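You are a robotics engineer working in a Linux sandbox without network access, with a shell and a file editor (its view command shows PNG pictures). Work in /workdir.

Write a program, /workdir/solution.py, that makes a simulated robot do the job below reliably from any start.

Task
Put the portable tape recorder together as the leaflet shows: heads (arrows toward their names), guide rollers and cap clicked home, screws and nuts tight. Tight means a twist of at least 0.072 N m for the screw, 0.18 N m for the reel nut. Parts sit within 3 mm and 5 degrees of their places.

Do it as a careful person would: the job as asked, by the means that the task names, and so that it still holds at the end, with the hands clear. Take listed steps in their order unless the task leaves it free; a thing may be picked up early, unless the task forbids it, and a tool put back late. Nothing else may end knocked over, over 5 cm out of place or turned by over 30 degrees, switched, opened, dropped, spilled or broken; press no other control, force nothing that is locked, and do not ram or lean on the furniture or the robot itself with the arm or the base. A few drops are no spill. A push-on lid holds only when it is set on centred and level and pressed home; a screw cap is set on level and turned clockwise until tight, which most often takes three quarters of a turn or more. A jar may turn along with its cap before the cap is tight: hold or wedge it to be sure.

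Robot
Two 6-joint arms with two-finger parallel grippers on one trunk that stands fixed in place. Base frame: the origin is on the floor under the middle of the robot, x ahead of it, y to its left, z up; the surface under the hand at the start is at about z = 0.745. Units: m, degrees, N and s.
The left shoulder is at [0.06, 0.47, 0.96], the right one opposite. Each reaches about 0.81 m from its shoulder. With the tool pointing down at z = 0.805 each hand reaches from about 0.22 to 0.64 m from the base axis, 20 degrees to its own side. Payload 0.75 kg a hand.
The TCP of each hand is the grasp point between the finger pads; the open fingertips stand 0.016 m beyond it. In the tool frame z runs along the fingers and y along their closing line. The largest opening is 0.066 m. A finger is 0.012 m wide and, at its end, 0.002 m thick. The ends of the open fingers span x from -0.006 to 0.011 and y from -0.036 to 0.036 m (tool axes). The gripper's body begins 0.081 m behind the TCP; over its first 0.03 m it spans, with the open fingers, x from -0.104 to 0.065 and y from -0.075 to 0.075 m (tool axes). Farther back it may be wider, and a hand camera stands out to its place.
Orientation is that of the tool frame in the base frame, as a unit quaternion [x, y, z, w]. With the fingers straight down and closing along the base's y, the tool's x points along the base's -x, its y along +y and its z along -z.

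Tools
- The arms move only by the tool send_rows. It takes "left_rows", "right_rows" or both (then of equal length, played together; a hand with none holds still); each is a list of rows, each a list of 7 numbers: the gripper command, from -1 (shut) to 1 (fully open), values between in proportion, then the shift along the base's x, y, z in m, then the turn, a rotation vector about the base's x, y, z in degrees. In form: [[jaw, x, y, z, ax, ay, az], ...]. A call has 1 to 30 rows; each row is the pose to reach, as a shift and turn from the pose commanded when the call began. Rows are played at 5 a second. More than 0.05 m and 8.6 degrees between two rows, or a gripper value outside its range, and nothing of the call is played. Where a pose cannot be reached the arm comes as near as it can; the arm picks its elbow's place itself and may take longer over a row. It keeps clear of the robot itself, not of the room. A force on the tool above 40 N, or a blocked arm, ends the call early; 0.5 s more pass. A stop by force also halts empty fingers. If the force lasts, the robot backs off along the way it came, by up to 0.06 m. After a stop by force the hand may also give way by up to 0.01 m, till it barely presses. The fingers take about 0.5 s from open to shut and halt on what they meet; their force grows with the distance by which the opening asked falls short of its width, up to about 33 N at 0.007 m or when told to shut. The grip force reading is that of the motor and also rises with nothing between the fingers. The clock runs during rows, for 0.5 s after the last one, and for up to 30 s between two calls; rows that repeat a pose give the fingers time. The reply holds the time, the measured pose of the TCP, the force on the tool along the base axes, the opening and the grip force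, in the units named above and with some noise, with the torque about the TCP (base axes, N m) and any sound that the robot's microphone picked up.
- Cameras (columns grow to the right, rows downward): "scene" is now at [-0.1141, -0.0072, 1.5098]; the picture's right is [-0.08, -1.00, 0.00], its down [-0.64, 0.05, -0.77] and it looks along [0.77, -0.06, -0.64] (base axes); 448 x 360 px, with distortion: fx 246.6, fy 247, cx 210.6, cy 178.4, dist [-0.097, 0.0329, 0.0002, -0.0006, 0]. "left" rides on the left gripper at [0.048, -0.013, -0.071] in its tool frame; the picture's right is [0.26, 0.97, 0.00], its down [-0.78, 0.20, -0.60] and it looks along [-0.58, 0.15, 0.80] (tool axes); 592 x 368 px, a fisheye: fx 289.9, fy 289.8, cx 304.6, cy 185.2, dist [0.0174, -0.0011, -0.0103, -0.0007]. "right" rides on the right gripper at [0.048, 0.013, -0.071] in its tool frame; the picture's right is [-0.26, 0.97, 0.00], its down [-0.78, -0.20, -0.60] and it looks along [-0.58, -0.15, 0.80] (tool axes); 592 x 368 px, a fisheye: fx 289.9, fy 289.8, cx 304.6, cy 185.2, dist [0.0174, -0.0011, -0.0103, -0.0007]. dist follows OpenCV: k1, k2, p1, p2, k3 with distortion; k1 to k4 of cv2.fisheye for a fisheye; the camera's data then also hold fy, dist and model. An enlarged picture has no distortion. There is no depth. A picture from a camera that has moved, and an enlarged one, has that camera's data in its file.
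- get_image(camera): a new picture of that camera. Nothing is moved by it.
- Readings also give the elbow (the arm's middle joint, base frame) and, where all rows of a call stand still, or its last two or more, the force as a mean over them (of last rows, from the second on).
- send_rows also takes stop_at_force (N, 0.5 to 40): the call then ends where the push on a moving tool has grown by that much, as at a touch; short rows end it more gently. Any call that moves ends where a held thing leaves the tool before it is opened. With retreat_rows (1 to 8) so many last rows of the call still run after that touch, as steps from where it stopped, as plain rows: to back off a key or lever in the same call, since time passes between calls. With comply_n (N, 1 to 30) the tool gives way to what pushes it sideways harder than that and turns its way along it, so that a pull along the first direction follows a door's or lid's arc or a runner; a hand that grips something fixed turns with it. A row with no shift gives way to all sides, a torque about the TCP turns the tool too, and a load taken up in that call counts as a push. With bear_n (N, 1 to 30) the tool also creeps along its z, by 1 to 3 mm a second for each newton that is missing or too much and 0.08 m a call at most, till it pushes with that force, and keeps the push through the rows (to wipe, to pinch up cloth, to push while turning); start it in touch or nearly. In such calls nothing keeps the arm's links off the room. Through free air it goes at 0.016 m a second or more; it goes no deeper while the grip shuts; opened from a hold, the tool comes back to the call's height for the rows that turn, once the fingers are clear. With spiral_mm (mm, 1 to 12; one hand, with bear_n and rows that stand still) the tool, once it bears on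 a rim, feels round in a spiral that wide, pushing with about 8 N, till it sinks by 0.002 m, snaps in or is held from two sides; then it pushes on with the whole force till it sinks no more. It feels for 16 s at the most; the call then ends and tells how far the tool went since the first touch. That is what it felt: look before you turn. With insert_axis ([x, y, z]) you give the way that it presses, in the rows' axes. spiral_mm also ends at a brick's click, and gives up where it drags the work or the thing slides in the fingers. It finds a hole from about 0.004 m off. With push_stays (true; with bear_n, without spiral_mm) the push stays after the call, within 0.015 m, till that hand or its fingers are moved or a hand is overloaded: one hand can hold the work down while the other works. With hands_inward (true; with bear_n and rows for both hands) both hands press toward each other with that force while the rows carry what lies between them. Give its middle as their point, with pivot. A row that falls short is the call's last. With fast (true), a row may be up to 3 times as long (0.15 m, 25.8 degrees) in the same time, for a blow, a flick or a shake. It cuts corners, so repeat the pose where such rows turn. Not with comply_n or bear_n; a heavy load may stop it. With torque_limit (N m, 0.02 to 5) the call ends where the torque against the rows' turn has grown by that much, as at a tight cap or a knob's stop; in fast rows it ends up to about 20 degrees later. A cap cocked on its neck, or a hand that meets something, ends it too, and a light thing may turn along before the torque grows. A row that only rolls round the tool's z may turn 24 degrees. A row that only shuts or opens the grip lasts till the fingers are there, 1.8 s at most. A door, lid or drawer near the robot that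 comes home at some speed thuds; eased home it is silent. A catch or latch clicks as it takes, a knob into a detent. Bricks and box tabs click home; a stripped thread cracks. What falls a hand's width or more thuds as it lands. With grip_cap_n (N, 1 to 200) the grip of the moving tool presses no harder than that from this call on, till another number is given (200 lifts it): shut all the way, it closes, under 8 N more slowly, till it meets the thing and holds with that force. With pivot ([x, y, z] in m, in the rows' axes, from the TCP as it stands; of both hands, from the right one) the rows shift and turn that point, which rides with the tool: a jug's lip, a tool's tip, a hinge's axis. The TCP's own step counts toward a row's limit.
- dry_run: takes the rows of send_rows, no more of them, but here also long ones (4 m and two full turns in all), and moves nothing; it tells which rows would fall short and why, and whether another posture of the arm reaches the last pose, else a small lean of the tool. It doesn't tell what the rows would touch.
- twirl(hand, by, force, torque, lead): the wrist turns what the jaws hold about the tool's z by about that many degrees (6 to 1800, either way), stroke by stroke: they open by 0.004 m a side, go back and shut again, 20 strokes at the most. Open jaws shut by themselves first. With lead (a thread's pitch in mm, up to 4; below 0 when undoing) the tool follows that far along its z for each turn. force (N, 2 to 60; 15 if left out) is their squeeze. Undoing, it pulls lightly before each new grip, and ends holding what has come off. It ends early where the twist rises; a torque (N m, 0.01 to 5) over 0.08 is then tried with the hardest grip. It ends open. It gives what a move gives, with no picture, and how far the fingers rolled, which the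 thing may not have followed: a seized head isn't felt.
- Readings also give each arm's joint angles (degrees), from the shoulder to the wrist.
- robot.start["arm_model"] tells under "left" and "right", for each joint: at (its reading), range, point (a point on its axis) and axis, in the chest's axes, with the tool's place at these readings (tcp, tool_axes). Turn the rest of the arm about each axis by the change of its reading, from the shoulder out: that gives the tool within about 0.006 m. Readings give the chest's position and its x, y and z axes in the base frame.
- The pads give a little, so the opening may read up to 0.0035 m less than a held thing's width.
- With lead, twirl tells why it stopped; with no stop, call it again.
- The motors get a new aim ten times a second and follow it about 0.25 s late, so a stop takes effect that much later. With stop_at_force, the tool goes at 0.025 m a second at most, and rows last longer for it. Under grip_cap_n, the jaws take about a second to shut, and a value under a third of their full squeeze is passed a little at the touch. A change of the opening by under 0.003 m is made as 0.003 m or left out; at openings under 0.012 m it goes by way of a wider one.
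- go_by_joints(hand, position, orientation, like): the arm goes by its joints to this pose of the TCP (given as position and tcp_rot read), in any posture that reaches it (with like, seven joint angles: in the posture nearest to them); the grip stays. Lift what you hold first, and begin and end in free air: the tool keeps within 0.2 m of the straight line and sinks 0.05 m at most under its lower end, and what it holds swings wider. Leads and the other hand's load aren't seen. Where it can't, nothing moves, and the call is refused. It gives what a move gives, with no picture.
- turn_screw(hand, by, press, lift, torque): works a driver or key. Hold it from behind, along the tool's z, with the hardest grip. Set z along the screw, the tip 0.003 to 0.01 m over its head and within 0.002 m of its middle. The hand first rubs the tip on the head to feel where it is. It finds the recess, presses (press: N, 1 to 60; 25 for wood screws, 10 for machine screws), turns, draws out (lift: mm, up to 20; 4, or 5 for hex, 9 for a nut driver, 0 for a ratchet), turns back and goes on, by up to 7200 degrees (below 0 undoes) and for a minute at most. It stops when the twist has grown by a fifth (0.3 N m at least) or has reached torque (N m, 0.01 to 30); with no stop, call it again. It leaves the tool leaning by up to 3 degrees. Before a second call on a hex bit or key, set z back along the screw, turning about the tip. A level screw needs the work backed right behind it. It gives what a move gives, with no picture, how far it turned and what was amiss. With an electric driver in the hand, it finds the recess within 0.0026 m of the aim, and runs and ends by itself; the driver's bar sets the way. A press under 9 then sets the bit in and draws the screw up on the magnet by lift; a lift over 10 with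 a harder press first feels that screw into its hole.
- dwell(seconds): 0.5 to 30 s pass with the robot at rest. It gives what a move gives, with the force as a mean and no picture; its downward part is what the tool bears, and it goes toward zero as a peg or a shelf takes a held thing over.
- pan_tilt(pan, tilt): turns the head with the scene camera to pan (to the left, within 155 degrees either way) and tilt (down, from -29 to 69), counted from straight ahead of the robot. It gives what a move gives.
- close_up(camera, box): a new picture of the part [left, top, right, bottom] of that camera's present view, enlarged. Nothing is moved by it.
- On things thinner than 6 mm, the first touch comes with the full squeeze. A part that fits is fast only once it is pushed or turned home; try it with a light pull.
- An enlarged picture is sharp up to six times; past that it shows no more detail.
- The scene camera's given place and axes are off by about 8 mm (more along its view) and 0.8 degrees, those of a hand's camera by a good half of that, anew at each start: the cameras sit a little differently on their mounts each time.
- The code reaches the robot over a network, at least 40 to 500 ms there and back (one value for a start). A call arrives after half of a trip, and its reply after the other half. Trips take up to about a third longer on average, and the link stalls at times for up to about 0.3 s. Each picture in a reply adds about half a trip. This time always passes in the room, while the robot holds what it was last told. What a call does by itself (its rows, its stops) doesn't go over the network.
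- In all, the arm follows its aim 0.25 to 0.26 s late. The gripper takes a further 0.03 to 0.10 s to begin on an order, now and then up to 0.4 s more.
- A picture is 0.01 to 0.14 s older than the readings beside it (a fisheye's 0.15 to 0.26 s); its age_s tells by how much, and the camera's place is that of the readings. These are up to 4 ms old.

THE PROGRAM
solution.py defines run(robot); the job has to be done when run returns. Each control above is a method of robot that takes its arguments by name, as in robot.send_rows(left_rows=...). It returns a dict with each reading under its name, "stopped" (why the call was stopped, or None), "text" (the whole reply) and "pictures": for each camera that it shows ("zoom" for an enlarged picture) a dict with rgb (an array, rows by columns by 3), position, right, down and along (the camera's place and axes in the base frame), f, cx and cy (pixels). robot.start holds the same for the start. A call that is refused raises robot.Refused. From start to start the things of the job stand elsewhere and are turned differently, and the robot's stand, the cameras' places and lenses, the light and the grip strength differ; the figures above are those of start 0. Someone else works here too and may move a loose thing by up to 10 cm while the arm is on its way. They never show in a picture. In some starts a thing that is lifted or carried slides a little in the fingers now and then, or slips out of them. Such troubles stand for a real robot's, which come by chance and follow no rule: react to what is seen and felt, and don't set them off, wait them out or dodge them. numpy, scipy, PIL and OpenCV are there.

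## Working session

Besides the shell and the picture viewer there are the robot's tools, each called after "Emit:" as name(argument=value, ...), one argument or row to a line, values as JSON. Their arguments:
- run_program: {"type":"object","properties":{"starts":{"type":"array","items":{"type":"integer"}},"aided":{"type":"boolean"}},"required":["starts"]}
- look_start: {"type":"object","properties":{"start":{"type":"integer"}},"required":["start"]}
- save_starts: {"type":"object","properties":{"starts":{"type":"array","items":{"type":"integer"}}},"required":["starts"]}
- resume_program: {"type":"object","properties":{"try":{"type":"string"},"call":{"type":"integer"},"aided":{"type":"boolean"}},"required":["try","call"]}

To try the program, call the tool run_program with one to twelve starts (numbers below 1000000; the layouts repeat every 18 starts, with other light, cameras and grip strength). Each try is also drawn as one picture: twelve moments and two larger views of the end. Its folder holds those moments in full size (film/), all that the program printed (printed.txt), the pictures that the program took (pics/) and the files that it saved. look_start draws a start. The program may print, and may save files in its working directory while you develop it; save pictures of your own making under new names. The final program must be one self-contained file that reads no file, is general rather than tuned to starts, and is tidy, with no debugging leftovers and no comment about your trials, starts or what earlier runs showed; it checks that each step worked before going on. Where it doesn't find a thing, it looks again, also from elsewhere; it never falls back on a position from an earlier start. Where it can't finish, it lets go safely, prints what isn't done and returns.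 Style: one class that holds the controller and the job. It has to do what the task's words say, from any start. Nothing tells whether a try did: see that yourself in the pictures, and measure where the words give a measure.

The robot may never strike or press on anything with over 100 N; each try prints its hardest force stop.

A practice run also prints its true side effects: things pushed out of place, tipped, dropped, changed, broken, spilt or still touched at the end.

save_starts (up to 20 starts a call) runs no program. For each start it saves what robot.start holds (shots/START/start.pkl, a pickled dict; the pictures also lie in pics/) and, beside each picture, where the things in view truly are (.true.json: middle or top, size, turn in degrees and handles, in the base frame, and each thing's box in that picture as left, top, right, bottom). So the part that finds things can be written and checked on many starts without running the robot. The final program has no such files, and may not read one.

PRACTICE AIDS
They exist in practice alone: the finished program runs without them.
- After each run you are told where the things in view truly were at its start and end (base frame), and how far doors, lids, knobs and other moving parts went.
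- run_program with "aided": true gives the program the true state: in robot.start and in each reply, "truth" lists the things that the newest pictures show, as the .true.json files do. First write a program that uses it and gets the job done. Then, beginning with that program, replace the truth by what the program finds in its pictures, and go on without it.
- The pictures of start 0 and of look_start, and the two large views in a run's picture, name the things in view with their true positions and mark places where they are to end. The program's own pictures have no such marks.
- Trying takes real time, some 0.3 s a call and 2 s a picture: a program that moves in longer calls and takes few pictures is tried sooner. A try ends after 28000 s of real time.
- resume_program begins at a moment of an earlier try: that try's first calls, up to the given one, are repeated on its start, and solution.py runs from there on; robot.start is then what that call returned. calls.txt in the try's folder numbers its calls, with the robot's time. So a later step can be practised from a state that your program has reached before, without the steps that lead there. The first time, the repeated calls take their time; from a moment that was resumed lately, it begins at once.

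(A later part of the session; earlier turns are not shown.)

```bash
cd /workdir/dev; sed -n 340,670p src/e_robot.py
```

```text
                best = found, doubt, covariance
            if best[0].score > 0.68:
                break
        found, doubt, covariance = best
        if found.score < least:
            return False
        spreads = doubt @ gain.T
        self.errors = self.errors + spreads @ np.linalg.solve(covariance, apart(view.pose @ guess, found.pose))
        self.doubt = doubt - spreads @ np.linalg.solve(np.eye(6) + found.information @ covariance, found.information) @ spreads.T
        return True

    def sight_recorder(self, view, least=0.4):
        hand, joints, (things, shape) = view.hand, self.joints(view.hand), self.landmarks()
        return self.observe(self.restated(view, *things), shape, lambda errors: inv(
            self.tool(hand, errors, joints) @ self.mount(hand, errors)) @ self.recorder(errors), least)

    def sight_fingers(self, view):
        """The black fingers show best in a picture whose bright parts are flattened."""
        dark = make_view(dict(rgb=np.minimum(view.rgb, np.uint8(np.percentile(view.rgb, 60) * 0.6)), f=view.f,
                              cx=view.centre[0], cy=view.centre[1]), view.pose)
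        return self.observe(dark, fingers_shape(self.gap(view.hand)), lambda errors: inv(self.mount(view.hand, errors)), 0.8)

    def hover(self, hand, point, side=0, lean=-30, backs=(110, 150, 190)):
        """Holds the open hand so that its camera looks at a point."""
        options = np.array([frame(origin=point) @ leaning(bearing(hand, point) + side + 180 * (lean < 0) + veer, np.sign(lean) * tilt)
                            @ turn("y", -20) @ shift(z=-back) @ turn("y", 20)
                            for veer in (0, -15, 15) for tilt in abs(lean) + np.array([0, 10, 20, 30]) for back in backs])
        costs = tool_costs(hand, options, self.reliefs(), 66) + 0.015 * np.arange(len(options))
        if not np.isfinite(costs.min()):
            raise Mishap("a place to look from is out of reach")
        self.travel(hand, options[costs.argmin()], 66)

    def calibrate(self, hand):
        """Learns the camera's mount from the fingers, and the joints' offsets from the recorder seen in several postures."""
        middle, sights = self.recorder()[:3, 3] + (-0.04, 0.05 if hand == "left" else -0.05, 0), 0
        for side, lean in ((0, -30), (35, 25), (-35, -40)):
            self.hover(hand, middle, side, lean)
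            view = self.look(hand, (120, 0, 488, 368))
            self.sight_fingers(view)
            sights += self.sight_recorder(view, 0.55)
        if sights < 2:
            raise Mishap(f"the {hand} camera does not make out the recorder")

    # ---- surveying the table

    def overview(self):
        """One sharp picture of the table from the head, with the arms out of its way."""
        for hand in HANDS:
            self.park(hand)
        picture = self.robot.get_image(camera="scene")["pictures"]["scene"]
        whole = make_view(picture, camera_pose(picture))
        spots = pixels(whole, level(oblong(190, 850, -560, 600), TABLE / MM)).clip(0, whole.size)
        columns, rows = (np.linspace(low, high - tile, int(np.ceil((high - low - 4) / (tile - 4)))).astype(int).tolist()
                         for low, high, tile in zip(spots.min(0), spots.max(0), TILE))
        picture = stitch([self.robot.close_up(camera="scene", box=[x, y, *(TILE + (x, y)).tolist()])["pictures"]["zoom"]
                          for y in rows for x in columns])
        view = make_view(picture, camera_pose(picture))
        self.paint(view, "scene")
        view.table = table_mask(view)
        blank(view, ~view.table)
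        return view

    def spot_recorder(self, view):
        """The recorder's pose as the head's camera has it."""
        shape = self.landmarks()[1]
        if self.seen is not None:
            found = fit(view, shape, self.seen, spread((6, 6, 0.3), (0.05, 0.05, 2)), 6)
            if found.score > 0.6:
                return found.pose
        found = find_recorder(view)
        if not found or found.score < 0.45:
            raise Mishap("the recorder is not to be seen")
        return found.pose

    def learn_robot(self, view, seen):
        """Starts the estimate of all errors afresh from a first sight of the recorder."""
        self.errors, self.doubt = np.zeros(36), np.zeros((36, 36))
        self.surveyed = frame(righted(seen)[:3, :3], ground(view, pixels(view, seen[:3, 3]), TABLE + DECK))
        self.doubt[PLACE, PLACE] = spread((14, 14, 1), (0.1, 0.1, 1.5))
        for hand in HANDS:
            self.doubt[OFFSETS[hand], OFFSETS[hand]] = np.diag(np.radians([0.5, 0.5, 0.5, 1.5, 1.5, 3.5]) ** 2)
            self.doubt[MOUNT[hand], MOUNT[hand]] = spread((3.5, 3.5, 6), 0.6)
        for hand in HANDS:
            self.calibrate(hand)

    def survey(self):
        """Finds the recorder and all loose things anew. The first time, it has the arms calibrated on the recorder."""
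        self.things = [thing for thing in self.things if thing.seat]
        view = self.overview()
        seen, first = self.spot_recorder(view), self.seen is None
        if first:
            self.learn_robot(view, seen)
        else:
            moved = apart(self.seen, seen) * (1, 1, 0, 0, 0, 1)
            if np.linalg.norm(moved[:2]) > 1.5 * MM or abs(moved[5]) > np.radians(0.5):
                self.surveyed = nudged(self.recorder(), moved) @ inv(self.recorder()) @ self.surveyed
                self.doubt[PLACE, PLACE] += spread((4, 4, 0), (0, 0, 1))
        self.seen, view.pose = seen, self.recorder() @ inv(seen) @ view.pose
        self.list_things(view, first)

    def things_on(self, view, camera, names, height):
        """Finds things on the table or on a ledge: their names, their fits and that height."""
        margin = 3 if camera == "scene" else 7
        self.paint(view, camera, height, names)
        blank(view, ~self.ledge_mask(view, height, margin) if height > TABLE else silhouette(view, view.screens + self.scenery(), margin))
        return [(name, each, height) for name, each in find_things(view, names, height, self.refuted)]

    def list_things(self, view, first):
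        """Lists the parts that are still to be fitted. Those that do not show clearly on the table may lie on the deck,
        but from this far a screw there cannot be told from a pin's shadow."""
        wanted = [seat.name for seat in SEATS if not self.thing_on(seat)]
        blank(view, silhouette(view, self.scenery(), 3))
        found = [(name, each, TABLE) for name, each in find_things(view, wanted + list(CLUTTER), TABLE, self.refuted)]
        self.floor, self.bare = floor_of(view, view.table)
        unsure = Counter(wanted) - Counter(name for name, each, _ in found if each.merit > 1.15) - Counter(screw=2)
        if unsure and not first:
            found += self.things_on(view, "scene", list(unsure.elements()), TABLE + DECK)
        wanted += CLUTTER
        for name, each, height in sorted(found, key=lambda option: -option[1].merit):
            if name in wanted:
                wanted.remove(name)
                self.things.append(loose_thing(name, each, height))

    def loose(self, name):
        return [thing for thing in self.things if thing.name == name and not thing.seat]

    def search(self, seat):
        """Looks for a seat's part with the hands' cameras, where the head's may not see it: on the recorder, then around it.
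        It stops at a clear case, or else keeps the likeliest."""
        x, y, _ = self.recorder()[:3, 3]
        above = carry(self.recorder(), level([seat.pose[:2, 3] / MM, (-70, -10), (70, -10)], 0))
        beside = [(x + ahead, y + side * aside, TABLE) for side in (1, -1) for ahead, aside in ((0, 0.24), (0.16, 0.12))]
        cases, self.things = self.loose(seat.name), [thing for thing in self.things if thing.name != seat.name or thing.seat]
        for spot in np.array([*above, *beside[:2], *((0.29, aside, TABLE) for aside in (0.35, 0.17, 0, -0.17, -0.35)), *beside[2:]]):
            hand, on_recorder = HANDS[int(spot[1] < 0)], spot[2] > TABLE
            with suppress(Mishap):
                self.hover(hand, spot, backs=(120, 160) if on_recorder else (180, 220))
                view = self.look(hand, (130, 0, 480, 350))
                if on_recorder:
                    self.sight_recorder(view, 0.55)
                for height in [TABLE, *self.ledges()] if on_recorder else [TABLE]:
                    for name, found, _ in self.things_on(self.restated(view), hand, [seat.name] * (1 + 2 * (height > TABLE)), height):
                        if found.merit > 0.95 and height == TABLE or found.merit > 1 and found.score > 0.45:
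                            found.merit += 0.1 * (height > TABLE)
                            cases.append(loose_thing(name, found, height))
            if any(case.merit > CLEAR_CASE for case in cases):
                break
        if not cases:
            raise Mishap(f"the {seat.name} is nowhere to be seen")
        self.things.append(max(cases, key=lambda case: case.merit))

    # ---- taking and placing

    def sight_resting(self, view, thing):
        """Finds a loose thing in a hand's view, near where it was last seen; False if it does not show there."""
        part, before, others = thing.kind, thing.pose, self.scenery(thing)
        self.paint(view, view.hand, thing.level, [thing.name])
        blank(view, silhouette(view, view.screens) | silhouette(view, others) & ~silhouette(view, placed(part.shape, before), 25))
        view.screens += others
        if part.radius > 0.05:
            found = fit(view, part.shape, before, doubt_about(part, before, (5, 5, 1.5), (0.5, 0.5, 4)), 6)
            found.colour = match(view, part, [found.pose], 0)[0][0]
        else:
            rests = part.rests + part.perches
            where = np.r_[carry(before, part.middle)[:2], thing.level], 0.02, ((2, 2, 1.5), (0.5, 0.5, 6)), 0, before
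            found = find(view, part, rests, *where)
            if found.score < 0.55:
                found = max([found] + [find(view, part, [rest], *where) for rest in rests],
                            key=lambda each: each.colour + 0.8 * each.score)
        in_place = np.linalg.norm(carry(found.pose, part.middle) - carry(before, part.middle)) < 8 * MM
        shows = found.colour + found.score > (0.85 if in_place else 1)
        if thing.level > TABLE:
            buried = heights_at(self.reliefs(thing)[0], carry(found.pose, footprint(part))) > thing.level + 5 * MM
            shows = shows and found.score > 0.42 and buried.mean() < 0.25
        if shows:
            thing.pose = nearest_copy(part, found.pose, before)
        return shows

    def visit(self, thing):
        """Finds a loose thing anew with a hand's camera; else its place is doubted."""
        spot = carry(thing.pose, thing.kind.middle)
        hand = HANDS[int(spot[1] < 0)]
        self.refuted.append((thing.name, thing.pose[:3, 3]))
        self.hover(hand, spot, backs=(80, 110, 150))
        if not self.sight_resting(self.look(hand, (110, 0, 500, 368)), thing):
            raise Mishap(f"the {thing.name} is not where it was")
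        self.refuted.pop()

    def sight_cover(self, thing):
        """Looks at the cover's long sides, till it is clear which of them is the open one."""
        middle, evidence = carry(thing.pose, thing.kind.middle), 0
        headings = sorted(wrapped(yaw_of(thing.pose) + np.array([90, -90])), key=abs)
        for hand, heading in itertools.product(HANDS[::1 if middle[1] > 0 else -1], headings):
            with suppress(Mishap):
                if abs(evidence) < 0.6:
                    self.hover(hand, middle, heading - bearing(hand, middle), 15, (110, 150))
                    view = self.look(hand, (110, 0, 500, 368))
                    evidence += closed_side(view, thing.pose) if self.sight_resting(view, thing) else 0
        if not evidence:
            self.visit(thing)
        thing.pose = thing.pose @ turn("z", 180 * (evidence < 0))

    def take(self, thing, leg):
        """Grips a resting thing as planned, after two looks from ever nearer; False if it lies otherwise than thought."""
        hand, part = leg.hand, thing.kind
        thing.pose, leg.name, self.leg = leg.start, thing.name, leg

        def grasp(back=0, up=0):
            return shift(z=up + leg.rise) @ tools_for(thing.pose @ leg.hold, leg.lean, part.room, part.bite) @ shift(z=-back)

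        stances = np.array([grasp(40, 20), grasp(22, 35), grasp(5, 50)])
        room = sum(headroom(relief, stances, hand_points(66)[1]).clip(max=0) for relief in self.reliefs(thing))
        self.travel(hand, stances[room.argmax()], min(part.width + 30, 66))
        if not self.sight_resting(self.look(hand), thing):
            self.visit(thing)
            return False
        if np.degrees(np.linalg.norm(apart(leg.start, thing.pose)[3:])) > 25:
            return False
        self.settle(hand, grasp(10, 12), 1.5, gap=min(part.width + 9, 66))
        view = self.look(hand, (185, 40, 425, 280))
        view.screens += self.scenery(thing)
        found = fit_either(view, part.shape, thing.pose, doubt_about(part, thing.pose, (1, 1, 0.8), (0.5, 0.5, 1.5)),
                           doubt_about(part, thing.pose, 4, (1, 1, 3)), 0)
        if found.score < 0.3:
            return False
        thing.pose = nearest_copy(part, found.pose, thing.pose)
        self.settle(hand, grasp(4, 8), 0.6)
        self.settle(hand, grasp(), 0.6, 4)
        self.grip(hand, 0)
        leg.start, thing.pose, self.held = thing.pose, inv(self.tool(hand)) @ thing.pose, thing
        thing.pose[1, 3] -= (thing.pose @ leg.hold)[1, 3]
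        self.check_grip(hand, thing)
        self.lift(hand, 15)
        return True

    def holds(self, hand, thing):
        return abs(self.gap(hand) - thing.kind.width + 1.5) < 3.5 + 0.04 * thing.kind.width

    def check_grip(self, hand, thing):
        if not self.holds(hand, thing):
            raise Mishap(f"the {thing.name} is not between the fingers")

    def sight_held(self, view, loose):
        """Measures how the held thing sits between the fingers; False if it does not show there."""
        thing, tool = self.held, self.tool(view.hand)
        self.check_grip(view.hand, thing)
        doubts = (spread((1.5, 0.4, 1.5), (2, 4, 2)) if loose else spread((0.6, 0.3, 0.6), (1, 1.5, 1)),
                  spread((3.5, 0.4, 3.5), (2, 12, 2)))
        found = fit_either(self.restated(view, thing), thing.kind.shape, tool @ thing.pose,
                           *(seen_from(inv(thing.pose) @ shift(z=12), doubt) for doubt in doubts))
        if found.score > 0.35:
            thing.pose = inv(tool) @ found.pose
        return found.score > 0.35

    def release(self, hand):
        """Opens a little, then draws the hand straight up."""
        thing, tool = self.held, self.tool(hand)
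        self.grip(hand, min(thing.kind.width + 9, 66))
        thing.pose, self.held = tool @ thing.pose, None
        self.lift(hand, 25)

    def put_down(self, hand, pose):
        thing = self.held
        self.travel(hand, shift(z=20) @ pose @ inv(thing.pose))
        self.sight_held(self.look(hand), True)
        goal = pose @ inv(thing.pose)
        self.settle(hand, shift(z=6) @ goal, 2)
        self.follow(hand, line(self.tool(hand), shift(z=-1.5) @ goal, 3))
        self.release(hand)
        thing.pose, thing.level = pose, TABLE + DECK * (pose[2, 3] > TABLE + DECK / 2)

    def set_aside(self, thing, taken=()):
        """Moves a loose part to an open spot, off the shapes given, if need be by its ends; False if it cannot."""
        part, later = thing.kind, reliefs_of(self.floor, self.scenery(thing) + list(taken))
        for grasped in [part] * 2 + ([endways(part, thing.pose)] * 2 if abs(thing.pose[2, 2]) < 0.5 else []):
            spots = np.concatenate(parking_poses(grasped, later[0], self.bare, thing.pose[2, 2] < 0.9) or [np.zeros((0, 4, 4))])
            if len(spots):
                leg = first_leg(grasped, thing.pose, spots, grasp_costs(grasped, spots, later), self.reliefs(thing))
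                thing.kind = grasped
                if np.isfinite(leg.cost) and self.take(thing, leg):
                    self.put_down(leg.hand, leg.end)
                    thing.kind, self.leg = part, None
                    return True
                thing.kind = part
        return False

    def make_room(self, thing):
        """Frees a part that cannot be gripped where it lies, by setting it or one of its neighbours aside."""
        def between(other):
            return np.linalg.norm(other.pose[:3, 3] - thing.pose[:3, 3]) - other.kind.radius * (other is not thing)

        loose = sorted((other for other in self.things if other.name in KINDS and not other.seat), key=between)
        if not any(self.set_aside(other, placed(thing.kind.shape, thing.pose)) for other in loose
                   if between(other) < thing.kind.radius + 25 * MM):
            raise Mishap(f"there is no way to bring the {thing.name} to its place")

    def fetch(self, seat):
        """Takes a part for a seat in a grasp that suits it, handing it over or turning it on the table if need be."""
        misled = sum(name == seat.name for name, _ in self.refuted) > 1
        if not any(thing.merit > CLEAR_CASE * misled for thing in self.loose(seat.name)):
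            self.search(seat)
        if seat.name == "head cover":
            self.sight_cover(self.loose(seat.name)[0])
        barred = [leg for leg in self.barred if leg.name == seat.name]
        for attempt in range(8):
            options = []
            for thing in self.loose(seat.name):
                reliefs = self.reliefs(thing)
                goals, costs = seat_costs(seat, self.recorder(), reliefs)
                options.append((first_leg(thing.kind, thing.pose, self.recorder() @ goals, costs, reliefs, self.bare, barred), thing))
            leg, thing = min(options, key=lambda option: option[0].cost)
            if not np.isfinite(leg.cost):
                if attempt % 2:
                    self.make_room(thing)
                else:
                    self.visit(thing)
            elif not self.take(thing, leg):
                barred.append(leg)
            elif leg.last:
                return leg.hand, inv(self.recorder()) @ leg.end
            else:
                self.put_down(leg.hand, leg.end)
        raise Mishap(f"the {seat.name} could not be brought into a fit grasp")
```

```bash
cd /workdir/dev; sed -n 280,312p src/c_vision.py; cat src/b_shapes.py
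```

```text
def paints_of(tint, bare):
    """How well (0 to 1) each pixel's tint agrees with each paint."""
    light, red, blue = np.moveaxis(tint, 2, 0)
    grey = np.exp(-(np.hypot(red - 0.15, blue - 0.17) / 0.22) ** 4) * (1 - bare)
    dim, bright = sigmoid((-0.3 - light) / 0.12), sigmoid((light - 0.3) / 0.1)
    yellow = sigmoid((red - blue - 0.3) / 0.06) * sigmoid((-blue - 0.4 * red + 0.05) / 0.06)
    return {
        "white": grey * (0.5 - 0.3 * dim + 0.5 * bright), "deck": grey * (1 - dim), "bright": grey * bright,
        "dark": grey * (0.45 + 0.55 * dim) * (1 - 0.7 * bright), "steel": grey, "silver": grey * (1 - 0.5 * dim),
        "gold": np.maximum(yellow, 0.5 * grey * bright), "red": sigmoid((red - 0.45) / 0.07) * (1 - yellow),
        "blue": sigmoid((blue - red - 0.45) / 0.08), "slate": np.exp(-(np.hypot(red - 0.09, blue - 0.19) / 0.11) ** 4)}


def add_paints(view, mat, ledge=None, slender=False):
    """Gives the view a map (0 to 200) for each paint, and a mask of what is not bare ground. The ground is the mat and,
    where a mask of it is given, a ledge; slender things show on that by their edges. A thing may stand out of a shadow."""
    tint = tints(view) - mat.astype(np.float32)
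    near = np.float32((np.hypot(tint[..., 1], tint[..., 2]) < 0.07) & (abs(tint[..., 0]) < 0.6))[..., None]
    small = cv2.GaussianBlur(cv2.resize(np.dstack([tint * near, near]), None, fx=1 / 8, fy=1 / 8, interpolation=cv2.INTER_AREA), (0, 0), 6)
    tint -= cv2.resize(small[..., :3] / (small[..., 3:] + 0.03), tuple(view.size))
    shadow = deep_shadows(tint, view.hand is None)
    shade = shadow * (tint[..., :1] / np.minimum(shadow[..., :1], -0.05)).clip(0, 2)
    light, red, blue = np.moveaxis(tint - shade, 2, 0)
    green = np.exp(-(np.hypot(red, blue) / (0.08 + 0.03 * abs(shade[..., 0]))) ** 2)
    bare = np.minimum(green, sigmoid((0.35 - light) / 0.08) * sigmoid((light + 1.1) / 0.1))
    if ledge is not None and ledge.any():
        away = (tint[ledge] - np.median(tint[ledge], 0)) / (0.2, 0.06, 0.06)
        bare[ledge] = green[ledge] = ~sharp_spots(tint[..., 0])[ledge] if slender else np.exp(-(away ** 2).sum(1))
    rough = sigmoid((cv2.GaussianBlur(abs(light - cv2.GaussianBlur(light, (0, 0), 2)), (0, 0), 1.5) - 0.05) / 0.01)
    mirror, glare = np.maximum(0.15 + 0.5 * (1 - bare), 0.7 * rough), sigmoid((view.rgb[..., 1].astype(np.float32) - 225) / 8)
    paints = {"ground": green, "gap": np.maximum(green, 0.5), "dark": 0.6 * green * sigmoid((-0.3 - light) / 0.12),
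              "steel": mirror, "silver": mirror + 0.15 * green, "gold": 0.9 * glare}
    for each in (tint, tint - shadow):


# ---------------------------------------------------------------- shapes
# A shape is a list of pieces. A piece has edges to look for (rows of two ends, the normals of the two faces that meet
# there, and whether the edge is sharp), or it is a convex lump that hides things, or a painted patch.

def piece(points, edges=np.zeros((0, 13)), planes=None, paint=None, facing=None):
    return [SimpleNamespace(points=points, edges=edges, planes=planes, paint=paint, facing=facing)]


def disc(radius, x=0, y=0, corners=24):
    angle = np.arange(corners) * 2 * np.pi / corners
    return np.c_[x + radius * np.cos(angle), y + radius * np.sin(angle)]


def oblong(x0, x1, y0, y1):
    return np.array([[x0, y0], [x1, y0], [x1, y1], [x0, y1]], float)


def level(outline, z):
    return np.c_[outline, np.full(len(outline), float(z))] * MM


def lump(points, paint=None):
    return piece(points, planes=np.unique(ConvexHull(points).equations.round(6), axis=0), paint=paint)


def core(radius, z0, z1, paint=None, x=0, y=0):
    """The inside of a turned body: it hides and is painted, but has no edges of its own."""
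    ring = disc(radius - 0.1, x, y, 32 if radius > 20 else 16)
    return lump(np.vstack([level(ring, z0), level(ring, z1)]), paint)


def mark(outline, z, paint=None):
    """A closed line on a face that looks up."""
    ring = level(outline, z)
    up = np.tile((0., 0., 1.), (len(ring), 1))
    return piece(ring, np.c_[ring, np.roll(ring, -1, 0), up, up, up[:, 2]], paint=paint, facing=up[0])


def loft(low, high, paint=None, rims=(True, True), creases=True):
    """The convex body between two level rings of corners that run anticlockwise."""
    next_low, next_high, one = np.roll(low, -1, 0), np.roll(high, -1, 0), np.ones((len(low), 1))
    side = unit(np.cross(next_low - low, high - low))
    before = np.roll(side, 1, 0)
    edges = [np.c_[low, high, side, before, creases & ((side * before).sum(1) < 0.8)]]
    if rims[0]:
        edges.append(np.c_[low, next_low, side, one * (0, 0, -1), one * creases])
    if rims[1]:
        edges.append(np.c_[high, next_high, side, one * (0, 0, 1), one * creases])
    body = lump(np.vstack([low, high]), paint)
    body[0].edges = np.vstack(edges)
    return body


def prism(outline, z0, z1, paint=None, **options):
    return loft(level(outline, z0), level(outline, z1), paint, **options)


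def lathe(profile, x=0, y=0):
    """The edges of a turned surface. Its profile (radius, z) has the material on its left; its ends are not edges."""
    profile = np.array(profile, float)
    corners = int(np.clip(12 * np.sqrt(profile[:, 0].max()), 20, 96))
    angle, one = (np.arange(corners) + 0.5) * 2 * np.pi / corners, np.ones((corners, 1))
    steps = unit(np.diff(profile, axis=0))
    faces = [np.c_[dz * np.cos(angle), dz * np.sin(angle), -dr * one] for dr, dz in steps]
    rings = [level(disc(radius, x, y, corners), z) for radius, z in profile]
    edges = [np.c_[rings[i], np.roll(rings[i], -1, 0), faces[i - 1], faces[i], one] for i in range(1, len(steps))]
    edges += [np.c_[rings[i], rings[i + 1], faces[i], np.roll(faces[i], 1, 0), 0 * one]
              for i in range(len(steps)) if steps[i, 1] > 0.1]
    return piece(np.vstack(rings), np.vstack(edges))


def placed(shape, pose):
    axes, moved = pose[:3, :3], []
    for old in shape:
        edges, planes = old.edges, old.planes
        edges = np.c_[carry(pose, edges[:, :3]), carry(pose, edges[:, 3:6]),
                      edges[:, 6:9] @ axes.T, edges[:, 9:12] @ axes.T, edges[:, 12]]
        if planes is not None:
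            normals = planes[:, :3] @ axes.T
            planes = np.c_[normals, planes[:, 3] - normals @ pose[:3, 3]]
        moved += piece(carry(pose, old.points), edges, planes, old.paint, None if old.facing is None else axes @ old.facing)
    return moved


def lumps(shape):
    return [each for each in shape if each.planes is not None]


def corners_of(shape):
    return np.vstack([each.points for each in lumps(shape)])


def barrel(radius, z0, z1):
    return [(0, z0), (radius - 0.8, z0), (radius, z0 + 0.8), (radius, z1 - 0.8), (radius - 0.8, z1)]


def bore(radius, top):
    return [(radius + 0.8, top), (radius, top - 0.8), (radius, top - 5)]


def pin(radius, z0, z1, x, y):
    return (lathe([(radius, z0), (radius, z1 - 1), (radius - 1, z1), (0, z1)], x, y)
            + core(radius, z0, z1 - 0.9, None, x, y))


def head_shape(paint):
    half = np.array([(1.5, -8.8), (4, -8.5), (6.4, -7.6), (8.3, -6), (9, -3.3), (9, 8.8)])
    plan = np.r_[half, half[::-1] * (-1, 1)]
    body = prism(plan, 0.5, 18.4, paint) + mark(0.94 * plan, 19) + prism(oblong(-2, 2, -9.2, -8), 5.5, 13.5)
    peg = lathe([(0, -7.8), (2, -7.8), (4, -5.9), (3.8, 0)]) + core(3.87, -6.2, 0, "white") + core(2, -7.7, -6, "white")
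    return body + peg + mark([(0, -7.1), (5.2, 2), (-5.2, 2)], 19.2, "red")


def cover_shape():
    holes = mark(disc(3.15, -64), 34) + mark(disc(3.15, 64), 34)
    walls = prism(oblong(-75, -72, -16.5, 16.5), 0, 34, "dark") + prism(oblong(72, 75, -16.5, 16.5), 0, 34, "dark")
    for wall in walls:
        wall.edges = wall.edges[np.minimum(wall.edges[:, 2], wall.edges[:, 5]) < 30 * MM]
    top = prism(oblong(-75, 75, -16.5, 16.5), 31, 34, "slate", rims=(False, True))
    back = prism(oblong(-75, 75, 14, 16.5), 0, 31, "dark", rims=(True, False))
    return top + walls + back + holes


def reel_shape():
    """Its painted disc is too thin to hide anything; its hub, spokes and rim do that."""
    def arc(radius, first, last, count):
        angles = np.radians(np.linspace(first, last, count))
        return radius * np.c_[np.cos(angles), np.sin(angles)]

    shape = lathe([(9, 11)] + bore(4.3, 11)) + core(63.5, 9.8, 10.1, "steel") + core(22, 0.1, 10)
    for z in (1.3, 11):
        shape += lathe([(55, z - 1.3), (63.5, z - 1.3), (63.5, z), (55, z)])
    third = mark(np.r_[arc(55, 15.75, 104.25, 12), arc(21.2, 91.5, 28.5, 8)], 11, "gap")
    spoke = np.r_[arc(55, -15.5, 15.5, 2), arc(21, -28, 28, 2)]
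    for outline in (spoke, *(np.r_[arc(63.3, angle, angle + 30, 4), arc(56, angle, angle + 30, 2)] for angle in range(0, 120, 30))):
        third += lump(np.vstack([level(outline, z) for z in (0.1, 10.9)]))
    return shape + [each for angle in (0, 120, 240) for each in placed(third, turn("z", angle))]


def guide_shape():
    profile = barrel(12.5, 0, 18)
    profile[3:3] = [(12.5, 2.1), (10.4, 2.8), (10.4, 15.2), (12.5, 15.9)]
    return (lathe(profile + bore(3.2, 18))
            + core(12.5, 0.9, 2, "white") + core(10.4, 1, 17, "white") + core(12.5, 16, 17.1, "white"))


def screw_shape():
    return (lathe([(0, 0), (1.5, 0), (2.3, 1.2), (2.3, 15.8), (4.35, 15.8), (4.35, 18.75), (3.65, 20), (2.8, 20), (0, 17)])
            + core(2.3, 0.3, 15.8, "steel") + core(4.5, 15.8, 18.7, "steel") + core(3.7, 18.7, 19.9, "steel"))


def pinch_roller_shape():
    return (lathe(barrel(14, 2, 14) + [(8.3, 14), (7.5, 13.2)]) + lathe(barrel(7.5, 13, 16)[2:] + bore(3.3, 16))
            + core(14, 2.5, 13.3, "dark") + core(7.5, 0, 15.1) + mark(disc(7.5), 15.2, "gold") + mark(disc(3.3), 15.2, "dark"))


def recorder_shape():
    """In the recorder's frame: the middle of the deck, x to the right and y to the back."""
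    shape = mark(oblong(-148, 148, -103, 103), 0, "deck")
    shape += lump(np.vstack([level(oblong(-150, 150, -105, 105), z) for z in (-69.5, -2.5)]
                            + [level(oblong(-148, 148, -103, 103), 0)]), "dark")
    for x in (-38, 3, 100):
        shape += lump(np.vstack([level(oblong(x - 12, x + 12, -117, -105), z) for z in (-46, -22)]))
    shape += prism(oblong(-89, 53, -73, -47), 0, 8, "dark")
    for side in (-1, 1):
        shape += lathe([(3.9, 0), (3.9, 23.5), (0, 23.5)], 72 * side, 42) + core(3.9, 0, 23.4, None, 72 * side, 42)
        shape += pin(2.6, 23.5, 36.5, 72 * side, 42) + pin(2.92, 0, 17.3, 126 * side, -50)
        shape += mark(disc(2.87, 140.4 * side, 95), 0) + mark(disc(2.87, 140.4 * side, -95), 0)
    shape += pin(2.92, 0, 22, 85, -57) + pin(2.92, 0, 24, 85, -81)
    for x in (-52, -18, 16):
        shape += mark(disc(4.07, x, -60), 8)
    for x in (-82, 46):
        shape += lathe([(6.5, 8), (6.5, 30.7), (0, 30.7)], x, -60) + core(6.5, 8, 30.6, None, x, -60)
        shape += mark(disc(2.45, x, -60), 30.7)
    shape += lump(np.vstack([level(oblong(-70, 34, -93, -81), z) for z in (-1, 0.05)]))
    for x0, x1 in ((-69, -35), (-35, -1.4), (-1.4, 33)):
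        shape += mark(oblong(x0, x1, -91.6, -82.1), 0)
    return shape


def finger_rings(gap, side, z, margin=0.0, shutting=0):
    """A finger's cross-section (mm) at a height z of the tool frame; its tip is at z = 16."""
    back = 16 - z
    inner, outer = max(gap - shutting, 0) / 2 + 0.094 * back - margin, gap / 2 + 1.57 + 0.443 * back + margin
    return oblong(-2.08 - 0.358 * back - margin, 7.9 + 0.19 * back + margin, *sorted((side * inner, side * outer)))


def fingers_shape(gap, length=38, margin=0.0):
    return [each for side in (-1, 1) for each in loft(
        level(finger_rings(gap, side, 16 - length, margin), 16 - length),
        level(finger_rings(gap, side, 16, margin), 16 + margin), rims=(False, True), creases=False)]


def hand_points(gap):
    """Points all over the hand in the tool frame, as it shuts by 10 mm: those near the fingertips, and the rest."""
    def rim(ring, z, count):
        return np.vstack([level(np.linspace(a, b, count, endpoint=False), z) for a, b in zip(ring, np.roll(ring, -1, 0))])

    tips = [rim(finger_rings(gap, side, z, shutting=10), z, 2 + (z < 10)) for side in (-1, 1) for z in (16, 12, 8, 3, -3, -10)]
    rest = [rim(finger_rings(gap, side, z, shutting=10), z, 3) for side in (-1, 1) for z in (-20, -32, -44, -56)]
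    rest += [rim(oblong(-20, 20, -75, 75), z, 8) for z in (-81, -100)]
    rest += [rim(oblong(46, 65, -22, 22), z, 3) for z in (-73, -92)]
    rest += [rim(oblong(x - 10, x, -22, 22), z, 3) for x, z in ((-95, -96), (-75, -104), (-55, -113), (-104, -117))]
    rest += [rim(oblong(-32, 32, -32, 32), z, 2) for z in (-130, -170, -210)]
    return np.vstack(tips), np.vstack(rest)


# ---------------------------------------------------------------- parts
# A part's frame lies on its axis, with z up as it is fitted. The fingers take it across `width` at the height `grip`
# and may reach `room` past that. It leads with its end at `lead`, and is the same after a turn by `period`.

def kind(shape, width=0, grip=0, room=6, bite=9, period=10, lead=0, rests=((0, 0),), perches=(), usual=1, sides=(0,),
         offset=0, scale=None):
    corners = corners_of(shape)
    middle = np.array([0, 0, (corners[:, 2].min() + corners[:, 2].max()) / 2])

    def lying(tilt, side):
        pose = turn("y", tilt) @ turn("z", side) @ frame(origin=-middle)
        return frame(origin=(0, 0, -carry(pose, corners)[:, 2].min())) @ pose

    radius = np.linalg.norm(corners - middle, axis=1).max()
    holds = np.array([turn("z", side) @ shift(0, offset, grip) @ turn("z", flip) for side in sides for flip in (0, 180)])
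    return SimpleNamespace(shape=shape, width=width, room=room, bite=bite, period=period, lead=lead, holds=holds,
                           rests=[lying(*each) for each in rests], perches=[lying(*each) for each in perches], usual=usual,
                           middle=middle, radius=radius, scale=scale or radius / MM)


UPRIGHT, LYING, INVERTED = (0, 0), (90, 0), (180, 0)
HEAD = dict(width=18, grip=8.5, room=7, bite=2, period=360, lead=-8, rests=(LYING, (90, 180), (90, -90), INVERTED),
            perches=((90, 90), (116, 0), (116, 180)), usual=2, sides=(0, 90))
KINDS = {
    "erase head": kind(head_shape("dark"), **HEAD),
    "record head": kind(head_shape("silver"), **HEAD),
    "playback head": kind(head_shape("gold"), **HEAD),
    "head cover": kind(cover_shape(), 33, 32, period=360, scale=35),
    "screw": kind(screw_shape(), 9, 17.5, 4.2, rests=((81, 0),), perches=(INVERTED,), scale=7),
    "capstan sleeve": kind(lathe(barrel(7, 0, 20) + bore(3.3, 20)) + core(7, 0.5, 19.1, "gold")
                           + mark(disc(3.3), 19.2, "dark"), 14, 14, perches=(LYING,)),
    "pinch roller": kind(pinch_roller_shape(), 28, 11, 4, perches=(LYING,)),
    "roller cap": kind(lathe(barrel(9, 0, 12) + [(0, 12)]) + core(9, 0.5, 11.3, "blue"), 18, 8, perches=(LYING, INVERTED)),
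    "guide roller": kind(guide_shape(), 25, 14, 7, perches=(LYING,)),
    "reel table": kind(lathe(barrel(27, 0, 14) + bore(4.3, 14)) + core(27, 0.5, 13.1, "dark"), 54, 9, 7),
    "empty reel": kind(reel_shape(), 8.5, 9, 7, period=120, sides=(-30, -50, -10), offset=59.25),
    "reel nut": kind(lathe([(0, 5), (13.1, 5), (13.1, 15)] + bore(3.3, 15)) + core(13.1, 5, 14.8, "red")
                     + core(7, 0, 5, "red"), 26.5, 10.5, 7, perches=(LYING, INVERTED)),
}
CLUTTER = {
    "block": kind(prism(oblong(-100, 100, -18, 18), 0, 10, "gold"), period=180, scale=35),
    "screwdriver": kind(placed(lathe([(3, -115), (3, -10), (12, -10), (16, 50), (15, 85), (0, 90)]) + core(3, -115, -10, "steel")
                               + core(14, -10, 15, "red") + core(16, 15, 75, "dark") + core(15, 75, 90, "red"), turn("y", 90)),
                        period=360, scale=30),
}
THINGS = {**KINDS, **CLUTTER}
RECORDER = kind(recorder_shape(), period=360, scale=120)
DECK_TOP = [each for outline in (np.r_[oblong(-148, 148, -80, 80), oblong(-125, 125, 0, 103)], oblong(-130, -73, -101, -79),
                                 oblong(37, 130, -101, -79)) for each in lump(np.vstack([level(outline, z) for z in (-1, 0)]))]
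COVER_TOP = lump(np.vstack([level(oblong(-74, 74, -15.5, 15.5), z) for z in (33, 34)]))
PIN_PAIRS = [(72, 42, 16), (126, -50, 13)]


def seat(name, x, y, z, mouth, rest=0, task="set", pitch=0, through=None):
    """A part's place in the recorder's frame, the height at which it meets its pin or hole, and how far above its
    place it stops until it is pressed or screwed home."""
    return SimpleNamespace(name=name, pose=shift(x, y, z), clear=mouth - z - KINDS[name].lead, rest=rest, task=task, pitch=pitch,
                           through=through)


LEAFLET = [
    [seat(name, x, -60, 8, 8, 6.5, "click") for name, x in (("erase head", -52), ("record head", -18), ("playback head", 16))],
    [seat("head cover", -18, -60, 0, 31)],
    [seat("screw", x, -60, 19, 36.5, 5, "screw", 0.8, "head cover") for x in (-82, 46)],
    [seat("capstan sleeve", 85, -57, 0, 22), seat("pinch roller", 85, -81, 0, 24), seat("roller cap", 85, -81, 16, 24, 4, "click")],
    [seat("guide roller", x, -50, 0, 17.3, 5, "click") for x in (-126, 126)],
    [seat("reel table", x, 42, 0, 36.5) for x in (-72, 72)],
    [seat("empty reel", x, 42, 14, 36.5) for x in (-72, 72)],
    [seat("reel nut", x, 42, 25, 36.5, 5.5, "screw", 1) for x in (-72, 72)],
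]
SEATS = [each for step in LEAFLET for each in step]

# How far (mm) above its place the fingers stop following a part down its thread, and the twist (N m) that shows it tight.
THREADS = {"screw": (1.8, 0.075), "reel nut": (0, 0.2)}
```

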